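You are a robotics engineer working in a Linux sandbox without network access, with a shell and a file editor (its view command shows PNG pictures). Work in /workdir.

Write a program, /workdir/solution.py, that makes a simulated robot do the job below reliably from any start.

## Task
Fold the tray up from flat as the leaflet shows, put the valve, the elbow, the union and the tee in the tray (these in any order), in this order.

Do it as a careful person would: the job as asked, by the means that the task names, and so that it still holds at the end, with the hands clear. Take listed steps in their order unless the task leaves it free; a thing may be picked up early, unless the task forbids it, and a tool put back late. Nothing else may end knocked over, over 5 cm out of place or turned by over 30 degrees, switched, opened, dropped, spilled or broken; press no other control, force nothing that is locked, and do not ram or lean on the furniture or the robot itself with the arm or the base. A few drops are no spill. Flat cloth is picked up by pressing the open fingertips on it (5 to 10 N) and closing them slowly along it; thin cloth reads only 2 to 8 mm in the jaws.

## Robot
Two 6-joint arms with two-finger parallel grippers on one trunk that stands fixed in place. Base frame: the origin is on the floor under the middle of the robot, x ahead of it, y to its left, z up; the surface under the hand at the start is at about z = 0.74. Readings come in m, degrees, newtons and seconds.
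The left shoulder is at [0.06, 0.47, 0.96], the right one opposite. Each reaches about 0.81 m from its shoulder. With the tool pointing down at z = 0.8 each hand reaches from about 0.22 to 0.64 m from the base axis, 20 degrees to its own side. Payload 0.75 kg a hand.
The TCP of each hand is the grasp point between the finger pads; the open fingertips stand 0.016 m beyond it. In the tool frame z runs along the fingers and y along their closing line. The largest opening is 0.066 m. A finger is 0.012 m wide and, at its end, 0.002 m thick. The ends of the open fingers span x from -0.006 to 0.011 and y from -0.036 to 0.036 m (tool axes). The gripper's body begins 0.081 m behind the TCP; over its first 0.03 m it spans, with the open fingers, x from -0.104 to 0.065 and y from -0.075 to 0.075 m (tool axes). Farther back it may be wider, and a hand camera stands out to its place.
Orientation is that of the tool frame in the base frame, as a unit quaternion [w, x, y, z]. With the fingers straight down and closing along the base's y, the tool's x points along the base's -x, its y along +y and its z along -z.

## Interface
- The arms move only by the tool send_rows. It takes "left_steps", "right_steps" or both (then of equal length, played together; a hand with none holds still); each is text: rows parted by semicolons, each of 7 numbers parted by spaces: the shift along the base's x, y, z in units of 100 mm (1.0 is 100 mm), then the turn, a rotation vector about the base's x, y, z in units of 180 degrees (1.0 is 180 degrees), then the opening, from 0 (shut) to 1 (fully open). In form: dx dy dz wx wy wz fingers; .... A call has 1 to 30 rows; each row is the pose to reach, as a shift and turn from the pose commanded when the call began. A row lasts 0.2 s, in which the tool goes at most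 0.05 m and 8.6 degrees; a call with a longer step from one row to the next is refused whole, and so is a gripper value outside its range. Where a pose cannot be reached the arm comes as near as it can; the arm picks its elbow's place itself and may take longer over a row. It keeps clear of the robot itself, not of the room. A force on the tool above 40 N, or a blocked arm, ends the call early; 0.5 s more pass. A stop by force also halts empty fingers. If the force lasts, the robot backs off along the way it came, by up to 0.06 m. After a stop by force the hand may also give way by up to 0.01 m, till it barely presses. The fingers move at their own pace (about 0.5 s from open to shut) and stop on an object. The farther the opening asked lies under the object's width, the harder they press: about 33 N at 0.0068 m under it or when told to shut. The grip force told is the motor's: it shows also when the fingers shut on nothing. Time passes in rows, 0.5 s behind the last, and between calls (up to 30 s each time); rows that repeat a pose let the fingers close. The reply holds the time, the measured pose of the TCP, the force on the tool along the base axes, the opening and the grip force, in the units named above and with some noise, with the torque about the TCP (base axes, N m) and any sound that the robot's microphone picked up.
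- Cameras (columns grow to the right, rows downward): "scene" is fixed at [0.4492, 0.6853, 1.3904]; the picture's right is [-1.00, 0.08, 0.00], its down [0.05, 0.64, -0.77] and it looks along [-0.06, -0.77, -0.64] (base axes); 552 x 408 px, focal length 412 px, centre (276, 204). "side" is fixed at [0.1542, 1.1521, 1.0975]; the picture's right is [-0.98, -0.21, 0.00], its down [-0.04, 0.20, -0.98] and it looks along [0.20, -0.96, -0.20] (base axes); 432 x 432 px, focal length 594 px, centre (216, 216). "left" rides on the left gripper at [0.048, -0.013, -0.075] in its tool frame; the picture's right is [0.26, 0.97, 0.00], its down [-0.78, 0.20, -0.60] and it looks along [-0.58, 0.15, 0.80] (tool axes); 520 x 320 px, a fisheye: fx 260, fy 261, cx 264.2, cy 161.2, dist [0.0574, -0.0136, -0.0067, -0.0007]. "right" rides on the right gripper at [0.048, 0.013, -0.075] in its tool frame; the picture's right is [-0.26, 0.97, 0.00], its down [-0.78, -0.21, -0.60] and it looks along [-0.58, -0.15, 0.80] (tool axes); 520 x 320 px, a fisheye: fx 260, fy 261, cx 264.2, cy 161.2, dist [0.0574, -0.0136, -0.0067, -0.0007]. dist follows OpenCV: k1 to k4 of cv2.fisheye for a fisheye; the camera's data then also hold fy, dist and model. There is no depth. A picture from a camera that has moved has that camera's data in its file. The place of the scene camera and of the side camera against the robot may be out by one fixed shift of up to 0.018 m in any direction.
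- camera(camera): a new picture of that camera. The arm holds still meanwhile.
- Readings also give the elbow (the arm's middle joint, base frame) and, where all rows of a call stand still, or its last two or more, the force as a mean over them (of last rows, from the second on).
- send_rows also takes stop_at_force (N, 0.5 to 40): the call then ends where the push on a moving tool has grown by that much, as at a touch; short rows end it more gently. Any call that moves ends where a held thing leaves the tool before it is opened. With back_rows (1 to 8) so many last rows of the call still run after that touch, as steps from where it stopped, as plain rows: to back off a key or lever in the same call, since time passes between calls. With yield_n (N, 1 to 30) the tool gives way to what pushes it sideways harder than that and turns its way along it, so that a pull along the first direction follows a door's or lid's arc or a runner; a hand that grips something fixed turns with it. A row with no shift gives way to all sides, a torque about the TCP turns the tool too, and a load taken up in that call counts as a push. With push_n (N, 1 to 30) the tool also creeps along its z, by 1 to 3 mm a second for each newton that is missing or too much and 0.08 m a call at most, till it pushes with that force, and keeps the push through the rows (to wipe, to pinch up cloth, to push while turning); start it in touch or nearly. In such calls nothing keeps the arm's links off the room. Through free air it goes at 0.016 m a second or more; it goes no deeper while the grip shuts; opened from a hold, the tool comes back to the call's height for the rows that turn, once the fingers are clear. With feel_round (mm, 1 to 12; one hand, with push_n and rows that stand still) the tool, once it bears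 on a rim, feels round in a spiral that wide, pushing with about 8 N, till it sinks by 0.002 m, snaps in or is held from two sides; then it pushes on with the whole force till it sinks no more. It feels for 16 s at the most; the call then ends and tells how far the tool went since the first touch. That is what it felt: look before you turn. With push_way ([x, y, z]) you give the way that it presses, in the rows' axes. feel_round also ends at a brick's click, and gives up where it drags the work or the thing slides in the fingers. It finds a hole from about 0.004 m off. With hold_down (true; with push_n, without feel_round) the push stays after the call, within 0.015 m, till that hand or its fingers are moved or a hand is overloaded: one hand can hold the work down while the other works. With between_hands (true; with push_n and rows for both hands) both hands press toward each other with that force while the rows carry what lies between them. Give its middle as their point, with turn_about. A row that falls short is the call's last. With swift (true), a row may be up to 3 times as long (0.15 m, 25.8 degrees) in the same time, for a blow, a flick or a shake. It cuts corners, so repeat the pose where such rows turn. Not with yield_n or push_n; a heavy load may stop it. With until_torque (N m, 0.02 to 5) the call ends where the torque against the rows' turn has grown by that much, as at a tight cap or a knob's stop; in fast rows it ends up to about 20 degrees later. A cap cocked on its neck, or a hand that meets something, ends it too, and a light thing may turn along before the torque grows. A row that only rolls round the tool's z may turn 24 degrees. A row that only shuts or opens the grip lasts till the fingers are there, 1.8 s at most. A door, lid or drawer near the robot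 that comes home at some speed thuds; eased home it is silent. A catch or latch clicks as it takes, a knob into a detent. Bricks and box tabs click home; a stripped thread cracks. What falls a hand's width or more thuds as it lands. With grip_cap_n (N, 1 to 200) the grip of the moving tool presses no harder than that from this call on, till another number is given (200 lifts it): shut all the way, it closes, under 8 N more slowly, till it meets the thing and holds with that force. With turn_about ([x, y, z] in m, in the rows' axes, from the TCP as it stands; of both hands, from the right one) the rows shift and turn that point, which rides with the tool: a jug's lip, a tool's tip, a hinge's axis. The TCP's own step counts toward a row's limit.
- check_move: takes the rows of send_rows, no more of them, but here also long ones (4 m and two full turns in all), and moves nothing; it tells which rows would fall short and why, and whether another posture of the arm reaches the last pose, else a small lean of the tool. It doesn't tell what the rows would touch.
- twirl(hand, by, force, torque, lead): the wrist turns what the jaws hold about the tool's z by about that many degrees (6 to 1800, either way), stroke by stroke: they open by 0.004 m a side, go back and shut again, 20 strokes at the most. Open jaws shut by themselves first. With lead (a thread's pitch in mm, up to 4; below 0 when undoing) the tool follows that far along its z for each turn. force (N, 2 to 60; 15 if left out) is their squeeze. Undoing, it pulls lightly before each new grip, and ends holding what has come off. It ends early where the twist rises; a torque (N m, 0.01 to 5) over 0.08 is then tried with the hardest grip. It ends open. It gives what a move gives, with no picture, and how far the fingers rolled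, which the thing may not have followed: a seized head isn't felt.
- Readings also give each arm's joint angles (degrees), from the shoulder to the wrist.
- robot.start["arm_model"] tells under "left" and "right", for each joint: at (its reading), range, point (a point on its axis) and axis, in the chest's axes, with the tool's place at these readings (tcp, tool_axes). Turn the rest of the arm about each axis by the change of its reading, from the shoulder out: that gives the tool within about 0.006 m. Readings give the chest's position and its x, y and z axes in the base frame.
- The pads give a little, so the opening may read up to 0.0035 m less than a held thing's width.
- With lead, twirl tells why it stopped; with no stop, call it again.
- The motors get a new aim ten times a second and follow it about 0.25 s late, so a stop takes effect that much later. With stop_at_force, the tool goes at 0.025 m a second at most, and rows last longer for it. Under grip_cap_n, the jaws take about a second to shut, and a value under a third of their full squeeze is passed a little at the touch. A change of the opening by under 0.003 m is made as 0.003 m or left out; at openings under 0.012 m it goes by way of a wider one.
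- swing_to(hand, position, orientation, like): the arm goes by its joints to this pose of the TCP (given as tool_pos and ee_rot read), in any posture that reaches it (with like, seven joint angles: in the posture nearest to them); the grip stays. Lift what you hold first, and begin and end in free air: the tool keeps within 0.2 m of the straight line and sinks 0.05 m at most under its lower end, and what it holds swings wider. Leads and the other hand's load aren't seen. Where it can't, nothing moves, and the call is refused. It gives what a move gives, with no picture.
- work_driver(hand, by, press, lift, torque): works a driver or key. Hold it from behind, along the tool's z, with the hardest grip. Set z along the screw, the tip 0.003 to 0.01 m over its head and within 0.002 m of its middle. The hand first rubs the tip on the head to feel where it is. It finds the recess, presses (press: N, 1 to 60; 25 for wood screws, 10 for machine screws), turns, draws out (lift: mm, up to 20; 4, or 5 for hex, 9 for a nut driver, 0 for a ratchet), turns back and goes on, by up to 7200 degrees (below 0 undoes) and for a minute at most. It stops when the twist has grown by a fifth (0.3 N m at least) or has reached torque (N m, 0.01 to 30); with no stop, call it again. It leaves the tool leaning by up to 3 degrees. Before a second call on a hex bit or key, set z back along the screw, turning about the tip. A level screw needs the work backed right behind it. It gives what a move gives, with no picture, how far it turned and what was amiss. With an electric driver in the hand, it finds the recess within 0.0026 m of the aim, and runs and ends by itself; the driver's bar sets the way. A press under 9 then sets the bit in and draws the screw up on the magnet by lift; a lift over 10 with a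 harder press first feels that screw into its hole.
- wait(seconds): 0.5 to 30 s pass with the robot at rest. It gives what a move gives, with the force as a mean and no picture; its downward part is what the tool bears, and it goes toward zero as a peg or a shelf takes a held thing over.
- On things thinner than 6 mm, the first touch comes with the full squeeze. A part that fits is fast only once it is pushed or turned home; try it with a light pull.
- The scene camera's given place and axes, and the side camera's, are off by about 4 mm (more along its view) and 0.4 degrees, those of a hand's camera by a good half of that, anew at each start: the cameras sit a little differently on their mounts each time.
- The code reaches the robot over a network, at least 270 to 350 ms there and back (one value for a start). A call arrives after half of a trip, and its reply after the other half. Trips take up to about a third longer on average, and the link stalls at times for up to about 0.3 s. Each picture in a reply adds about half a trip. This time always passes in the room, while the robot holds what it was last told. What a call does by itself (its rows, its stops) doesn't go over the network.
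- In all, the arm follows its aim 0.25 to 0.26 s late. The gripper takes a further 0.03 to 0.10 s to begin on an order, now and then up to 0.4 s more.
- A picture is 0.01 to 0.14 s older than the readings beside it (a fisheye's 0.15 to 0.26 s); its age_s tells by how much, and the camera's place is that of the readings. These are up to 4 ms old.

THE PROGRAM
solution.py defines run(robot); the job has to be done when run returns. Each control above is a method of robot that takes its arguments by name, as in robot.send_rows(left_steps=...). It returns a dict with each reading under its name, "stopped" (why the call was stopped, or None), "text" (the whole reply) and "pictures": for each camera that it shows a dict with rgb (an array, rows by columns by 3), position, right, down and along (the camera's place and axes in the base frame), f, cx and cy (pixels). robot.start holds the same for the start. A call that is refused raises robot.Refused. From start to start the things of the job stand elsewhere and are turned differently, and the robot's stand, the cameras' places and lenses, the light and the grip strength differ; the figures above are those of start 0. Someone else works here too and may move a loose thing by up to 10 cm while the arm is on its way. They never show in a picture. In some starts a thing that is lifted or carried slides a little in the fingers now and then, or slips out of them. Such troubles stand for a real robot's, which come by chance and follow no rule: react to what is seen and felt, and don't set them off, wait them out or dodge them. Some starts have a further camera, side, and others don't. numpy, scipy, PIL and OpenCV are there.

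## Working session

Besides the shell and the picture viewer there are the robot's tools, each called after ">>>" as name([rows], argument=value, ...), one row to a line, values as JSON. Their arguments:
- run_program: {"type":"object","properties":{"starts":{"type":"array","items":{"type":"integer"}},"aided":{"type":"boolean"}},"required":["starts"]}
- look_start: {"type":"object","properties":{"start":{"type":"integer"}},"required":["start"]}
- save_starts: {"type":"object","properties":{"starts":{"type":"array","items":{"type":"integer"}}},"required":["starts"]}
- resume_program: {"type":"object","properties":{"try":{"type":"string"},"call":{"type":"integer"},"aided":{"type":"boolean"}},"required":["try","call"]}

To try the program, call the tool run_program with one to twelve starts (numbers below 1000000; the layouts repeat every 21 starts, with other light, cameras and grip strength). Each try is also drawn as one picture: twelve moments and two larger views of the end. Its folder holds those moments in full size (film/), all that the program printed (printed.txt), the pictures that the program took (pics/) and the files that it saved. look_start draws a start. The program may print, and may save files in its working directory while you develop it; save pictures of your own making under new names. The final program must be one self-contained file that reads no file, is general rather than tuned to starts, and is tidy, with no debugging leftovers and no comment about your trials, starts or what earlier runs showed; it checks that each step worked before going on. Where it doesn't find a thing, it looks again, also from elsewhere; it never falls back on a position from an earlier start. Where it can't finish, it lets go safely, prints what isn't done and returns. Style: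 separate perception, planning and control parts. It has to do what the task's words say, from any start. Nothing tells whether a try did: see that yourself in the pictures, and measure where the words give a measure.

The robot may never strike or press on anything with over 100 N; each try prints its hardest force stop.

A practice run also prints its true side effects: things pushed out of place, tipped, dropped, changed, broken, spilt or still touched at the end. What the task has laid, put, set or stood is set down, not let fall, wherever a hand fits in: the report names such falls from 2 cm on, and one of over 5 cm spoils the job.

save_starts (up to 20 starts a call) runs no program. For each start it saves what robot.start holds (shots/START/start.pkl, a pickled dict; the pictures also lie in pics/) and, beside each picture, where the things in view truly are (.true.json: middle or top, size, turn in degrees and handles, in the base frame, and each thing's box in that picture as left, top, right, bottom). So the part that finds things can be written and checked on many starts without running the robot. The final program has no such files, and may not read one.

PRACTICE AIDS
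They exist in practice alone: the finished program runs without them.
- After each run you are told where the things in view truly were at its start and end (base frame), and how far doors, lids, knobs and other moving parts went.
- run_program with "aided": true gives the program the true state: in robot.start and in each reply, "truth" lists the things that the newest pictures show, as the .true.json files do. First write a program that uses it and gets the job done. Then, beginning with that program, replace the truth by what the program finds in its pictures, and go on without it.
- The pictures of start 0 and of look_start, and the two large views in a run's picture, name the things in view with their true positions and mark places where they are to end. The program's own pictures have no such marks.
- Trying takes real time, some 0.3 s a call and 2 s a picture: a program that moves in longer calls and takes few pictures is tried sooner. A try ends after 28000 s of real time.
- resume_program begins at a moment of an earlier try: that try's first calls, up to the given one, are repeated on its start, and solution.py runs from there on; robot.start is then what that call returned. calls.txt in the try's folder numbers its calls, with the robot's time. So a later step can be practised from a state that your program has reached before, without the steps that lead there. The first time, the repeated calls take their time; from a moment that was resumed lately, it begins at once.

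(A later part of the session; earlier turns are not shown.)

>>> run_program(starts=[108,109,111,113,115,116])

```text
start 108: the program ran to its end; ended at 1143 s after 470 calls; force stops 0; side effects: none; picture: runs/072_start108/film.png
truly, at the start (base frame, m): tray middle [0.465, -0.084, 0.741], turned 107.0 degrees; valve middle [0.371, 0.282, 0.763], turned -162.0 degrees; tray inside top [0.461, -0.085, 0.743], turned 107.0 degrees; elbow middle [0.64, -0.14, 0.752], turned 32.0 degrees; union middle [0.593, 0.177, 0.761], turned 52.0 degrees; tee middle [0.578, -0.396, 0.752], turned -18.0 degrees; tray right inner wall middle [0.407, 0.11, 0.741], turned to 0.0 degrees (shut 90.0, open 0.0); tray right wall top middle [0.417, 0.079, 0.741], turned to 0.0 degrees (shut 90.0, open 0.0); tray right back ear middle [0.331, 0.019, 0.741], turned to 0.0 degrees (shut 90.0, open 0.0); tray right outer wall middle [0.426, 0.048, 0.741], turned to 0.0 degrees (shut 90.0, open 0.0); tray back wall middle [0.369, -0.112, 0.741], turned to -0.0 degrees (shut 90.0, open 0.0); tray right front ear middle [0.521, 0.076, 0.742], turned to 0.0 degrees (shut 90.0, open 0.0); tray left back ear middle [0.409, -0.243, 0.741], turned to 0.0 degrees (shut 90.0, open 0.0); tray left outer wall middle [0.504, -0.215, 0.741], turned to -0.0 degrees (shut 90.0, open 0.0); tray left wall top middle [0.514, -0.246, 0.741], turned to 0.0 degrees (shut 90.0, open 0.0); tray front wall middle [0.562, -0.055, 0.741], turned to -0.0 degrees (shut 90.0, open 0.0)
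truly, at the end (base frame, m): tray middle [0.446, -0.006, 0.741], turned 104.0 degrees; valve middle [0.474, 0.05, 0.766], turned -164.0 degrees; tray inside top [0.442, -0.007, 0.743], turned 104.0 degrees; elbow middle [0.494, -0.042, 0.755], turned 16.0 degrees; union middle [0.412, 0.034, 0.764], turned 62.0 degrees; tee middle [0.435, -0.057, 0.755], turned 15.0 degrees; tray right wall top middle [0.42, 0.095, 0.8], turned to 89.9 degrees (shut 90.0, open 0.0); tray left wall top middle [0.472, -0.108, 0.8], turned to 90.4 degrees (shut 90.0, open 0.0); tray right outer wall middle [0.419, 0.099, 0.771], turned to 89.5 degrees (shut 90.0, open 0.0); tray left outer wall middle [0.473, -0.112, 0.771], turned to 89.5 degrees (shut 90.0, open 0.0); tray right inner wall middle [0.421, 0.092, 0.771], turned to 89.4 degrees (shut 90.0, open 0.0); tray left inner wall middle [0.471, -0.105, 0.771], turned to 88.9 degrees (shut 90.0, open 0.0); tray right front ear middle [0.458, 0.105, 0.77], turned to 89.6 degrees (shut 90.0, open 0.0); tray left front ear middle [0.51, -0.099, 0.77], turned to 89.6 degrees (shut 90.0, open 0.0); tray left back ear middle [0.434, -0.118, 0.77], turned to 89.6 degrees (shut 90.0, open 0.0); tray right back ear middle [0.382, 0.086, 0.77], turned to 89.6 degrees (shut 90.0, open 0.0)
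truly, parts that move: tray right inner wall turns from 90 (shut) to 0 (open) degrees: 0 at the start, 0 to 109.4 on the way, 89.4 at the end; tray right wall top turns from 90 (shut) to 0 (open) degrees: 0 at the start, -0.7 to 98.3 on the way, 89.9 at the end; tray right back ear turns from 90 (shut) to 0 (open) degrees: 0 at the start, -71.2 to 125.8 on the way, 89.6 at the end; tray right outer wall turns from 90 (shut) to 0 (open) degrees: 0 at the start, 0 to 91.4 on the way, 89.5 at the end; tray back wall turns from 90 (shut) to 0 (open) degrees: -0 at the start, -0 to 158.9 on the way, 89.4 at the end; tray right front ear turns from 90 (shut) to 0 (open) degrees: 0 at the start, -52.1 to 132.2 on the way, 89.6 at the end; tray left back ear turns from 90 (shut) to 0 (open) degrees: 0 at the start, -71.2 to 136.9 on the way, 89.6 at the end; tray left outer wall turns from 90 (shut) to 0 (open) degrees: -0 at the start, -0 to 90.4 on the way, 89.5 at the end
The tray is folded up and holds all four fittings.

start 109: the program ran to its end; ended at 1091 s after 419 calls; force stops 0; side effects: none; picture: runs/072_start109/film.png
truly, at the start (base frame, m): tray middle [0.412, 0.15, 0.741], turned -104.0 degrees; valve middle [0.475, 0.457, 0.763], turned -64.0 degrees; tray inside top [0.416, 0.149, 0.743], turned -104.0 degrees; elbow middle [0.362, -0.356, 0.752], turned 163.0 degrees; union middle [0.289, 0.365, 0.761], turned -18.0 degrees; tee middle [0.469, -0.212, 0.752], turned 156.0 degrees; tray right inner wall middle [0.362, -0.045, 0.741], turned to 0.0 degrees (shut 90.0, open 0.0); tray right wall top middle [0.37, -0.015, 0.741], turned to 0.0 degrees (shut 90.0, open 0.0); tray right outer wall middle [0.378, 0.017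, 0.741], turned to 0.0 degrees (shut 90.0, open 0.0); tray left wall top middle [0.455, 0.315, 0.741], turned to 0.0 degrees (shut 90.0, open 0.0); tray left inner wall middle [0.463, 0.345, 0.741], turned to 0.0 degrees (shut 90.0, open 0.0); tray left outer wall middle [0.447, 0.283, 0.741], turned to 0.0 degrees (shut 90.0, open 0.0); tray right front ear middle [0.282, 0.042, 0.741], turned to 0.0 degrees (shut 90.0, open 0.0); tray right back ear middle [0.474, -0.007, 0.741], turned to 0.0 degrees (shut 90.0, open 0.0); tray left front ear middle [0.35, 0.308, 0.741], turned to 0.0 degrees (shut 90.0, open 0.0); tray left back ear middle [0.543, 0.258, 0.741], turned to 0.0 degrees (shut 90.0, open 0.0)
truly, at the end (base frame, m): tray middle [0.419, 0.003, 0.741], turned -70.0 degrees; valve middle [0.439, 0.058, 0.766], turned 22.0 degrees; tray inside top [0.423, 0.005, 0.743], turned -70.0 degrees; elbow middle [0.471, -0.024, 0.755], turned -158.0 degrees; union middle [0.373, 0.034, 0.764], turned 2.0 degrees; tee middle [0.415, -0.047, 0.755], turned -158.0 degrees; tray left wall top middle [0.384, 0.102, 0.8], turned to 90.3 degrees (shut 90.0, open 0.0); tray right wall top middle [0.455, -0.096, 0.799], turned to 91.2 degrees (shut 90.0, open 0.0); tray left outer wall middle [0.382, 0.105, 0.771], turned to 89.5 degrees (shut 90.0, open 0.0); tray right outer wall middle [0.456, -0.099, 0.771], turned to 89.5 degrees (shut 90.0, open 0.0); tray left inner wall middle [0.385, 0.099, 0.771], turned to 89.0 degrees (shut 90.0, open 0.0); tray right inner wall middle [0.454, -0.092, 0.771], turned to 88.1 degrees (shut 90.0, open 0.0); tray right back ear middle [0.492, -0.082, 0.77], turned to 89.6 degrees (shut 90.0, open 0.0); tray left back ear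 middle [0.421, 0.116, 0.77], turned to 89.6 degrees (shut 90.0, open 0.0); tray left front ear middle [0.346, 0.089, 0.77], turned to 89.6 degrees (shut 90.0, open 0.0); tray right front ear middle [0.418, -0.109, 0.77], turned to 89.6 degrees (shut 90.0, open 0.0)
truly, parts that move: tray right inner wall turns from 90 (shut) to 0 (open) degrees: 0 at the start, 0 to 109.9 on the way, 88.1 at the end; tray right wall top turns from 90 (shut) to 0 (open) degrees: 0 at the start, -1.2 to 99.6 on the way, 91.2 at the end; tray right outer wall turns from 90 (shut) to 0 (open) degrees: 0 at the start, -0.1 to 90.4 on the way, 89.5 at the end; tray left wall top turns from 90 (shut) to 0 (open) degrees: 0 at the start, -0.4 to 98.2 on the way, 90.3 at the end; tray left inner wall turns from 90 (shut) to 0 (open) degrees: 0 at the start, 0 to 109.8 on the way, 89 at the end; tray left outer wall turns from 90 (shut) to 0 (open) degrees: 0 at the start, 0 to 91.2 on the way, 89.5 at the end; tray right front ear turns from 90 (shut) to 0 (open) degrees: 0 at the start, -72.9 to 130.1 on the way, 89.6 at the end; tray right back ear turns from 90 (shut) to 0 (open) degrees: 0 at the start, -72 to 138 on the way, 89.6 at the end
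The tray is folded up and holds all four fittings.

start 111: the program ran to its end; ended at 1051 s after 422 calls; force stops 0; side effects: none; picture: runs/072_start111/film.png
truly, at the start (base frame, m): tray middle [0.351, -0.132, 0.741], turned 108.0 degrees; valve middle [0.586, 0.136, 0.763], turned 15.0 degrees; tray inside top [0.347, -0.133, 0.743], turned 108.0 degrees; elbow middle [0.58, -0.31, 0.752], turned 21.0 degrees; union middle [0.4, 0.298, 0.761], turned 16.0 degrees; tee middle [0.582, -0.122, 0.752], turned 71.0 degrees; tray right inner wall middle [0.287, 0.06, 0.741], turned to 0.0 degrees (shut 90.0, open 0.0); tray right wall top middle [0.297, 0.03, 0.741], turned to 0.0 degrees (shut 90.0, open 0.0); tray right front ear middle [0.401, 0.03, 0.741], turned to 0.0 degrees (shut 90.0, open 0.0); tray right outer wall middle [0.307, -0.001, 0.741], turned to 0.0 degrees (shut 90.0, open 0.0); tray left outer wall middle [0.394, -0.262, 0.741], turned to 0.0 degrees (shut 90.0, open 0.0); tray left wall top middle [0.405, -0.293, 0.741], turned to 0.0 degrees (shut 90.0, open 0.0); tray left inner wall middle [0.415, -0.323, 0.741], turned to 0.0 degrees (shut 90.0, open 0.0); tray left back ear middle [0.3, -0.293, 0.741], turned to 0.0 degrees (shut 90.0, open 0.0); tray left front ear middle [0.488, -0.23, 0.741], turned to 0.0 degrees (shut 90.0, open 0.0); tray right back ear middle [0.213, -0.033, 0.741], turned to 0.0 degrees (shut 90.0, open 0.0)
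truly, at the end (base frame, m): tray middle [0.41, -0.001, 0.741], turned 109.0 degrees; valve middle [0.426, 0.051, 0.766], turned 19.0 degrees; tray inside top [0.406, -0.002, 0.743], turned 109.0 degrees; elbow middle [0.456, -0.029, 0.755], turned 19.0 degrees; union middle [0.358, 0.027, 0.764], turned 21.0 degrees; tee middle [0.397, -0.054, 0.755], turned 19.0 degrees; tray left wall top middle [0.443, -0.101, 0.799], turned to 93.9 degrees (shut 90.0, open 0.0); tray right wall top middle [0.376, 0.099, 0.799], turned to 90.5 degrees (shut 90.0, open 0.0); tray left outer wall middle [0.445, -0.104, 0.771], turned to 89.5 degrees (shut 90.0, open 0.0); tray right outer wall middle [0.375, 0.102, 0.771], turned to 89.5 degrees (shut 90.0, open 0.0); tray left inner wall middle [0.442, -0.097, 0.77], turned to 85.4 degrees (shut 90.0, open 0.0); tray right inner wall middle [0.377, 0.095, 0.771], turned to 88.8 degrees (shut 90.0, open 0.0); tray left back ear middle [0.406, -0.113, 0.77], turned to 89.6 degrees (shut 90.0, open 0.0); tray left front ear middle [0.481, -0.088, 0.77], turned to 89.6 degrees (shut 90.0, open 0.0); tray right back ear middle [0.339, 0.086, 0.77], turned to 89.6 degrees (shut 90.0, open 0.0); tray right front ear middle [0.414, 0.111, 0.77], turned to 89.6 degrees (shut 90.0, open 0.0)
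truly, parts that move: tray right inner wall turns from 90 (shut) to 0 (open) degrees: 0 at the start, -1.9 to 109.5 on the way, 88.8 at the end; tray right wall top turns from 90 (shut) to 0 (open) degrees: 0 at the start, 0 to 98.7 on the way, 90.5 at the end; tray right front ear turns from 90 (shut) to 0 (open) degrees: 0 at the start, -74 to 126.6 on the way, 89.6 at the end; tray right outer wall turns from 90 (shut) to 0 (open) degrees: 0 at the start, 0 to 91.6 on the way, 89.5 at the end; tray left outer wall turns from 90 (shut) to 0 (open) degrees: 0 at the start, -0.1 to 90.4 on the way, 89.5 at the end; tray left wall top turns from 90 (shut) to 0 (open) degrees: 0 at the start, -0.3 to 99.7 on the way, 93.9 at the end; tray left inner wall turns from 90 (shut) to 0 (open) degrees: 0 at the start, -0.2 to 108.3 on the way, 85.4 at the end; tray left back ear turns from 90 (shut) to 0 (open) degrees: 0 at the start, -72.7 to 127.6 on the way, 89.6 at the end
The tray is folded up and holds all four fittings.

start 113: the program ran to its end; ended at 1039 s after 398 calls; force stops 0; side effects: none; picture: runs/072_start113/film.png
truly, at the start (base frame, m): tray middle [0.496, -0.022, 0.741], turned 92.0 degrees; valve middle [0.562, 0.345, 0.763], turned -73.0 degrees; tray inside top [0.492, -0.022, 0.743], turned 92.0 degrees; elbow middle [0.33, -0.147, 0.752], turned -138.0 degrees; union middle [0.618, 0.25, 0.761], turned -134.0 degrees; tee middle [0.48, -0.312, 0.752], turned 106.0 degrees; tray left back ear middle [0.401, -0.162, 0.741], turned to 0.0 degrees (shut 90.0, open 0.0); tray left outer wall middle [0.5, -0.159, 0.741], turned to 0.0 degrees (shut 90.0, open 0.0); tray left wall top middle [0.501, -0.191, 0.741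], turned to 0.0 degrees (shut 90.0, open 0.0); tray left inner wall middle [0.503, -0.223, 0.741], turned to 0.0 degrees (shut 90.0, open 0.0); tray back wall middle [0.395, -0.025, 0.741], turned to 0.0 degrees (shut 90.0, open 0.0); tray right back ear middle [0.392, 0.112, 0.741], turned to 0.0 degrees (shut 90.0, open 0.0); tray left front ear middle [0.6, -0.155, 0.741], turned to 0.0 degrees (shut 90.0, open 0.0); tray right wall top middle [0.49, 0.148, 0.741], turned to 0.0 degrees (shut 90.0, open 0.0); tray right inner wall middle [0.489, 0.18, 0.741], turned to 0.0 degrees (shut 90.0, open 0.0); tray right outer wall middle [0.491, 0.116, 0.741], turned to 0.0 degrees (shut 90.0, open 0.0)
truly, at the end (base frame, m): tray middle [0.422, 0.007, 0.741], turned 106.0 degrees; valve middle [0.442, 0.054, 0.766], turned 17.0 degrees; tray inside top [0.418, 0.006, 0.743], turned 106.0 degrees; elbow middle [0.468, -0.023, 0.755], turned -161.0 degrees; union middle [0.37, 0.035, 0.764], turned -118.0 degrees; tee middle [0.408, -0.042, 0.755], turned -164.0 degrees; tray right wall top middle [0.393, 0.108, 0.799], turned to 91.0 degrees (shut 90.0, open 0.0); tray left wall top middle [0.451, -0.094, 0.799], turned to 91.3 degrees (shut 90.0, open 0.0); tray right outer wall middle [0.392, 0.111, 0.771], turned to 89.5 degrees (shut 90.0, open 0.0); tray left outer wall middle [0.452, -0.098, 0.771], turned to 89.5 degrees (shut 90.0, open 0.0); tray right inner wall middle [0.394, 0.104, 0.771], turned to 88.3 degrees (shut 90.0, open 0.0); tray left inner wall middle [0.45, -0.091, 0.771], turned to 88.0 degrees (shut 90.0, open 0.0); tray right front ear middle [0.431, 0.119, 0.77], turned to 89.6 degrees (shut 90.0, open 0.0); tray left front ear middle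 [0.489, -0.083, 0.77], turned to 89.6 degrees (shut 90.0, open 0.0); tray right back ear middle [0.355, 0.097, 0.77], turned to 89.6 degrees (shut 90.0, open 0.0); tray left back ear middle [0.413, -0.105, 0.77], turned to 89.6 degrees (shut 90.0, open 0.0)
truly, parts that move: tray left back ear turns from 90 (shut) to 0 (open) degrees: 0 at the start, -71.4 to 132 on the way, 89.6 at the end; tray left outer wall turns from 90 (shut) to 0 (open) degrees: 0 at the start, 0 to 90.4 on the way, 89.5 at the end; tray left wall top turns from 90 (shut) to 0 (open) degrees: 0 at the start, 0 to 98.8 on the way, 91.3 at the end; tray left inner wall turns from 90 (shut) to 0 (open) degrees: 0 at the start, -0.3 to 110 on the way, 88 at the end; tray back wall turns from 90 (shut) to 0 (open) degrees: 0 at the start, 0 to 158.7 on the way, 89.4 at the end; tray right back ear turns from 90 (shut) to 0 (open) degrees: 0 at the start, -71.4 to 138.1 on the way, 89.6 at the end; tray left front ear turns from 90 (shut) to 0 (open) degrees: 0 at the start, -72.8 to 138.9 on the way, 89.6 at the end; tray right wall top turns from 90 (shut) to 0 (open) degrees: 0 at the start, -0.4 to 98.1 on the way, 91 at the end
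The tray is folded up and holds all four fittings.

start 115: the program ran to its end; ended at 1189 s after 455 calls; force stops 0; side effects: none; picture: runs/072_start115/film.png
truly, at the start (base frame, m): tray middle [0.454, 0.072, 0.741], turned -116.0 degrees; valve middle [0.285, 0.246, 0.763], turned -19.0 degrees; tray inside top [0.458, 0.071, 0.743], turned -116.0 degrees; elbow middle [0.431, -0.284, 0.752], turned 96.0 degrees; union middle [0.644, 0.218, 0.761], turned -176.0 degrees; tee middle [0.597, -0.363, 0.752], turned -166.0 degrees; tray right inner wall middle [0.367, -0.109, 0.741], turned to 0.0 degrees (shut 90.0, open 0.0); tray right wall top middle [0.381, -0.081, 0.741], turned to 0.0 degrees (shut 90.0, open 0.0); tray right outer wall middle [0.395, -0.052, 0.741], turned to 0.0 degrees (shut 90.0, open 0.0); tray right front ear middle [0.305, -0.008, 0.741], turned to 0.0 degrees (shut 90.0, open 0.0); tray front wall middle [0.363, 0.116, 0.741], turned to 0.0 degrees (shut 90.0, open 0.0); tray right back ear middle [0.484, -0.094, 0.741], turned to 0.0 degrees (shut 90.0, open 0.0); tray left front ear middle [0.424, 0.239, 0.741], turned to 0.0 degrees (shut 90.0, open 0.0); tray left outer wall middle [0.514, 0.196, 0.741], turned to 0.0 degrees (shut 90.0, open 0.0); tray left wall top middle [0.528, 0.226, 0.741], turned to 0.0 degrees (shut 90.0, open 0.0); tray back wall middle [0.545, 0.029, 0.741], turned to 0.0 degrees (shut 90.0, open 0.0)
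truly, at the end (base frame, m): tray middle [0.428, 0.011, 0.741], turned -71.0 degrees; valve middle [0.452, 0.067, 0.766], turned 18.0 degrees; tray inside top [0.431, 0.012, 0.743], turned -71.0 degrees; elbow middle [0.475, -0.018, 0.755], turned 109.0 degrees; union middle [0.382, 0.045, 0.764], turned -160.0 degrees; tee middle [0.414, -0.039, 0.755], turned -160.0 degrees; tray left wall top middle [0.393, 0.11, 0.8], turned to 90.4 degrees (shut 90.0, open 0.0); tray right wall top middle [0.462, -0.088, 0.799], turned to 91.4 degrees (shut 90.0, open 0.0); tray left outer wall middle [0.392, 0.113, 0.771], turned to 89.5 degrees (shut 90.0, open 0.0); tray right outer wall middle [0.463, -0.092, 0.771], turned to 89.5 degrees (shut 90.0, open 0.0); tray left inner wall middle [0.394, 0.107, 0.771], turned to 88.9 degrees (shut 90.0, open 0.0); tray left back ear middle [0.43, 0.123, 0.77], turned to 89.6 degrees (shut 90.0, open 0.0); tray right inner wall middle [0.461, -0.085, 0.771], turned to 87.9 degrees (shut 90.0, open 0.0); tray left front ear middle [0.356, 0.097, 0.77], turned to 89.6 degrees (shut 90.0, open 0.0); tray right back ear middle [0.5, -0.075, 0.77], turned to 89.6 degrees (shut 90.0, open 0.0); tray right front ear middle [0.425, -0.101, 0.77], turned to 89.6 degrees (shut 90.0, open 0.0)
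truly, parts that move: tray right inner wall turns from 90 (shut) to 0 (open) degrees: 0 at the start, 0 to 109.9 on the way, 87.9 at the end; tray right wall top turns from 90 (shut) to 0 (open) degrees: 0 at the start, -1.4 to 98.7 on the way, 91.4 at the end; tray right outer wall turns from 90 (shut) to 0 (open) degrees: 0 at the start, 0 to 90.4 on the way, 89.5 at the end; tray right front ear turns from 90 (shut) to 0 (open) degrees: 0 at the start, -73.6 to 132.8 on the way, 89.6 at the end; tray front wall turns from 90 (shut) to 0 (open) degrees: 0 at the start, 0 to 159.5 on the way, 89.4 at the end; tray right back ear turns from 90 (shut) to 0 (open) degrees: 0 at the start, -72.2 to 133.5 on the way, 89.6 at the end; tray left front ear turns from 90 (shut) to 0 (open) degrees: 0 at the start, -73.6 to 131 on the way, 89.6 at the end; tray left outer wall turns from 90 (shut) to 0 (open) degrees: 0 at the start, 0 to 91 on the way, 89.5 at the end
The tray is folded up and holds all four fittings.

start 116: the program ran to its end; ended at 1082 s after 409 calls; force stops 0; side effects: none; picture: runs/072_start116/film.png
truly, at the start (base frame, m): tray middle [0.471, -0.043, 0.741], turned -107.0 degrees; valve middle [0.491, 0.27, 0.763], turned -81.0 degrees; tray inside top [0.475, -0.044, 0.743], turned -107.0 degrees; elbow middle [0.584, -0.354, 0.752], turned 129.0 degrees; union middle [0.373, 0.228, 0.761], turned -87.0 degrees; tee middle [0.623, -0.508, 0.752], turned -24.0 degrees; tray front wall middle [0.375, -0.013, 0.741], turned to 0.0 degrees (shut 90.0, open 0.0); tray left front ear middle [0.416, 0.118, 0.741], turned to 0.0 degrees (shut 90.0, open 0.0); tray left outer wall middle [0.511, 0.089, 0.741], turned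 to 0.0 degrees (shut 90.0, open 0.0); tray right inner wall middle [0.412, -0.236, 0.741], turned to 0.0 degrees (shut 90.0, open 0.0); tray right wall top middle [0.422, -0.205, 0.741], turned to 0.0 degrees (shut 90.0, open 0.0); tray left wall top middle [0.521, 0.12, 0.741], turned to 0.0 degrees (shut 90.0, open 0.0); tray right front ear middle [0.336, -0.145, 0.741], turned to 0.0 degrees (shut 90.0, open 0.0); tray right outer wall middle [0.431, -0.174, 0.741], turned to 0.0 degrees (shut 90.0, open 0.0); tray left inner wall middle [0.53, 0.15, 0.741], turned to 0.0 degrees (shut 90.0, open 0.0); tray right back ear middle [0.526, -0.203, 0.741], turned to 0.0 degrees (shut 90.0, open 0.0)
truly, at the end (base frame, m): tray middle [0.44, 0.005, 0.741], turned -80.0 degrees; valve middle [0.469, 0.055, 0.766], turned 11.0 degrees; tray inside top [0.444, 0.006, 0.743], turned -80.0 degrees; elbow middle [0.479, -0.031, 0.755], turned 98.0 degrees; union middle [0.396, 0.041, 0.764], turned -80.0 degrees; tee middle [0.421, -0.044, 0.755], turned 8.0 degrees; tray left wall top middle [0.422, 0.109, 0.799], turned to 90.7 degrees (shut 90.0, open 0.0); tray right wall top middle [0.458, -0.099, 0.799], turned to 90.7 degrees (shut 90.0, open 0.0); tray left outer wall middle [0.422, 0.112, 0.771], turned to 89.5 degrees (shut 90.0, open 0.0); tray right outer wall middle [0.459, -0.102, 0.771], turned to 89.5 degrees (shut 90.0, open 0.0); tray left inner wall middle [0.423, 0.105, 0.771], turned to 88.6 degrees (shut 90.0, open 0.0); tray right inner wall middle [0.457, -0.095, 0.771], turned to 88.6 degrees (shut 90.0, open 0.0); tray left back ear middle [0.461, 0.115, 0.77], turned to 89.6 degrees (shut 90.0, open 0.0); tray left front ear middle [0.383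, 0.102, 0.77], turned to 89.6 degrees (shut 90.0, open 0.0); tray right front ear middle [0.419, -0.105, 0.77], turned to 89.6 degrees (shut 90.0, open 0.0); tray right back ear middle [0.497, -0.092, 0.77], turned to 89.6 degrees (shut 90.0, open 0.0)
truly, parts that move: tray front wall turns from 90 (shut) to 0 (open) degrees: 0 at the start, 0 to 156.4 on the way, 89.4 at the end; tray left front ear turns from 90 (shut) to 0 (open) degrees: 0 at the start, -64 to 133.7 on the way, 89.6 at the end; tray left outer wall turns from 90 (shut) to 0 (open) degrees: 0 at the start, 0 to 91.1 on the way, 89.5 at the end; tray right inner wall turns from 90 (shut) to 0 (open) degrees: 0 at the start, -0.2 to 109.9 on the way, 88.6 at the end; tray right wall top turns from 90 (shut) to 0 (open) degrees: 0 at the start, -1 to 99.2 on the way, 90.7 at the end; tray left wall top turns from 90 (shut) to 0 (open) degrees: 0 at the start, -0.6 to 98.3 on the way, 90.7 at the end; tray right front ear turns from 90 (shut) to 0 (open) degrees: 0 at the start, -64 to 135.7 on the way, 89.6 at the end; tray right outer wall turns from 90 (shut) to 0 (open) degrees: 0 at the start, 0 to 90.4 on the way, 89.5 at the end
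The tray is folded up and holds all four fittings.
```

View /workdir/runs/072_start111/film.png

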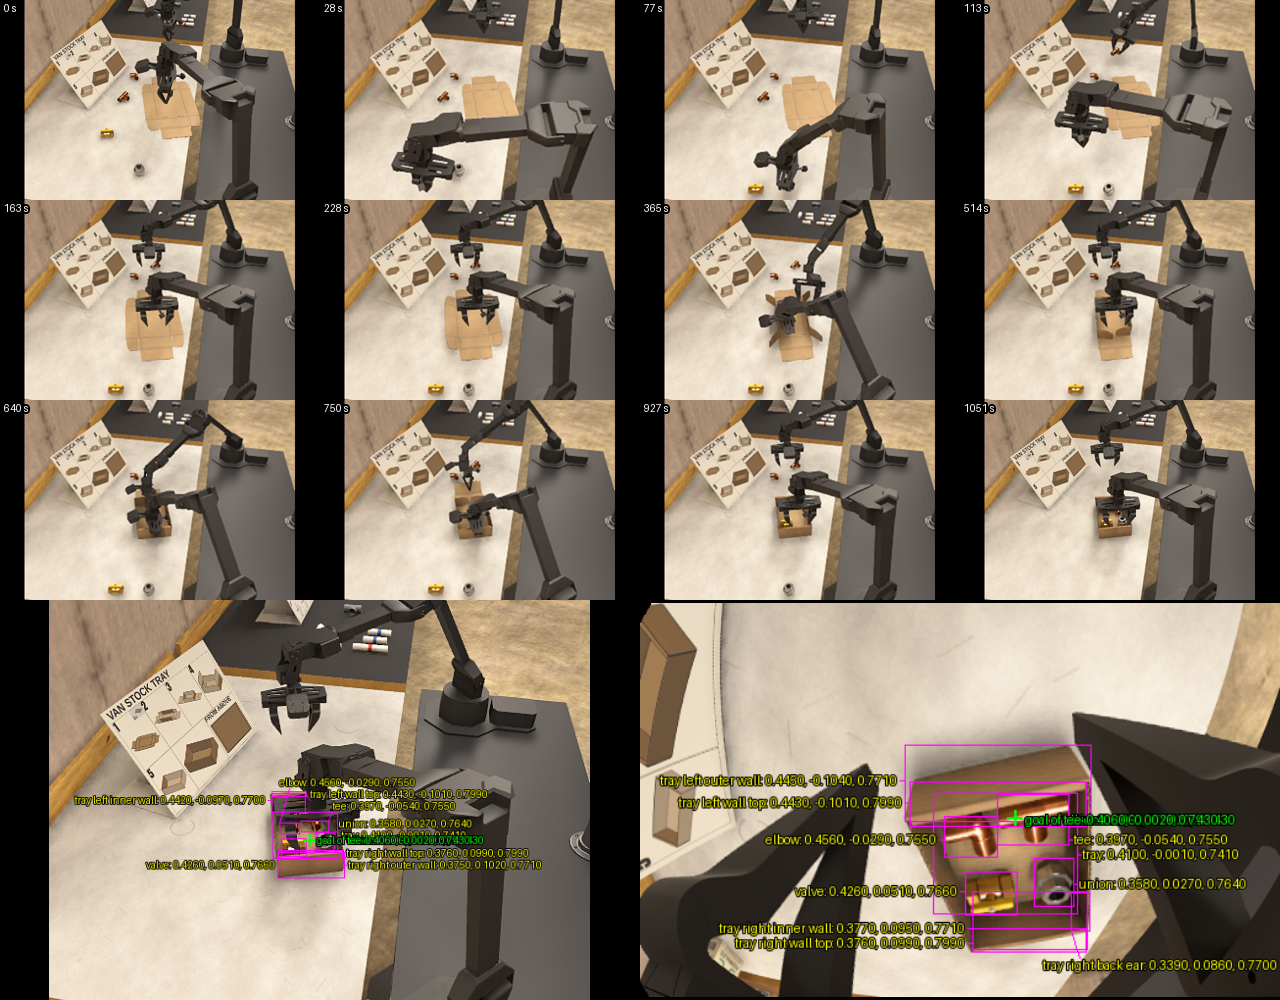

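```bash
cd /workdir
ls runs/072_start108; for r in runs/072*; do echo $r; cat $r/printed.txt; done; head -5 runs/072_start108/calls.txt | cut -c1-250; df -h /workdir | tail -1
```

```text
calls.txt
film
film.png
pics
printed.txt
solution.py
runs/072_start108
The tray is folded up and holds all four fittings.
runs/072_start109
The tray is folded up and holds all four fittings.
runs/072_start111
The tray is folded up and holds all four fittings.
runs/072_start113
The tray is folded up and holds all four fittings.
runs/072_start115
The tray is folded up and holds all four fittings.
runs/072_start116
The tray is folded up and holds all four fittings.
1 0.9 s swing_to
2 1.9 s swing_to
3 6.0 s send_rows
4 6.3 s camera
5 6.7 s camera
/dev/vda        252G   45G   37G  55% /
```

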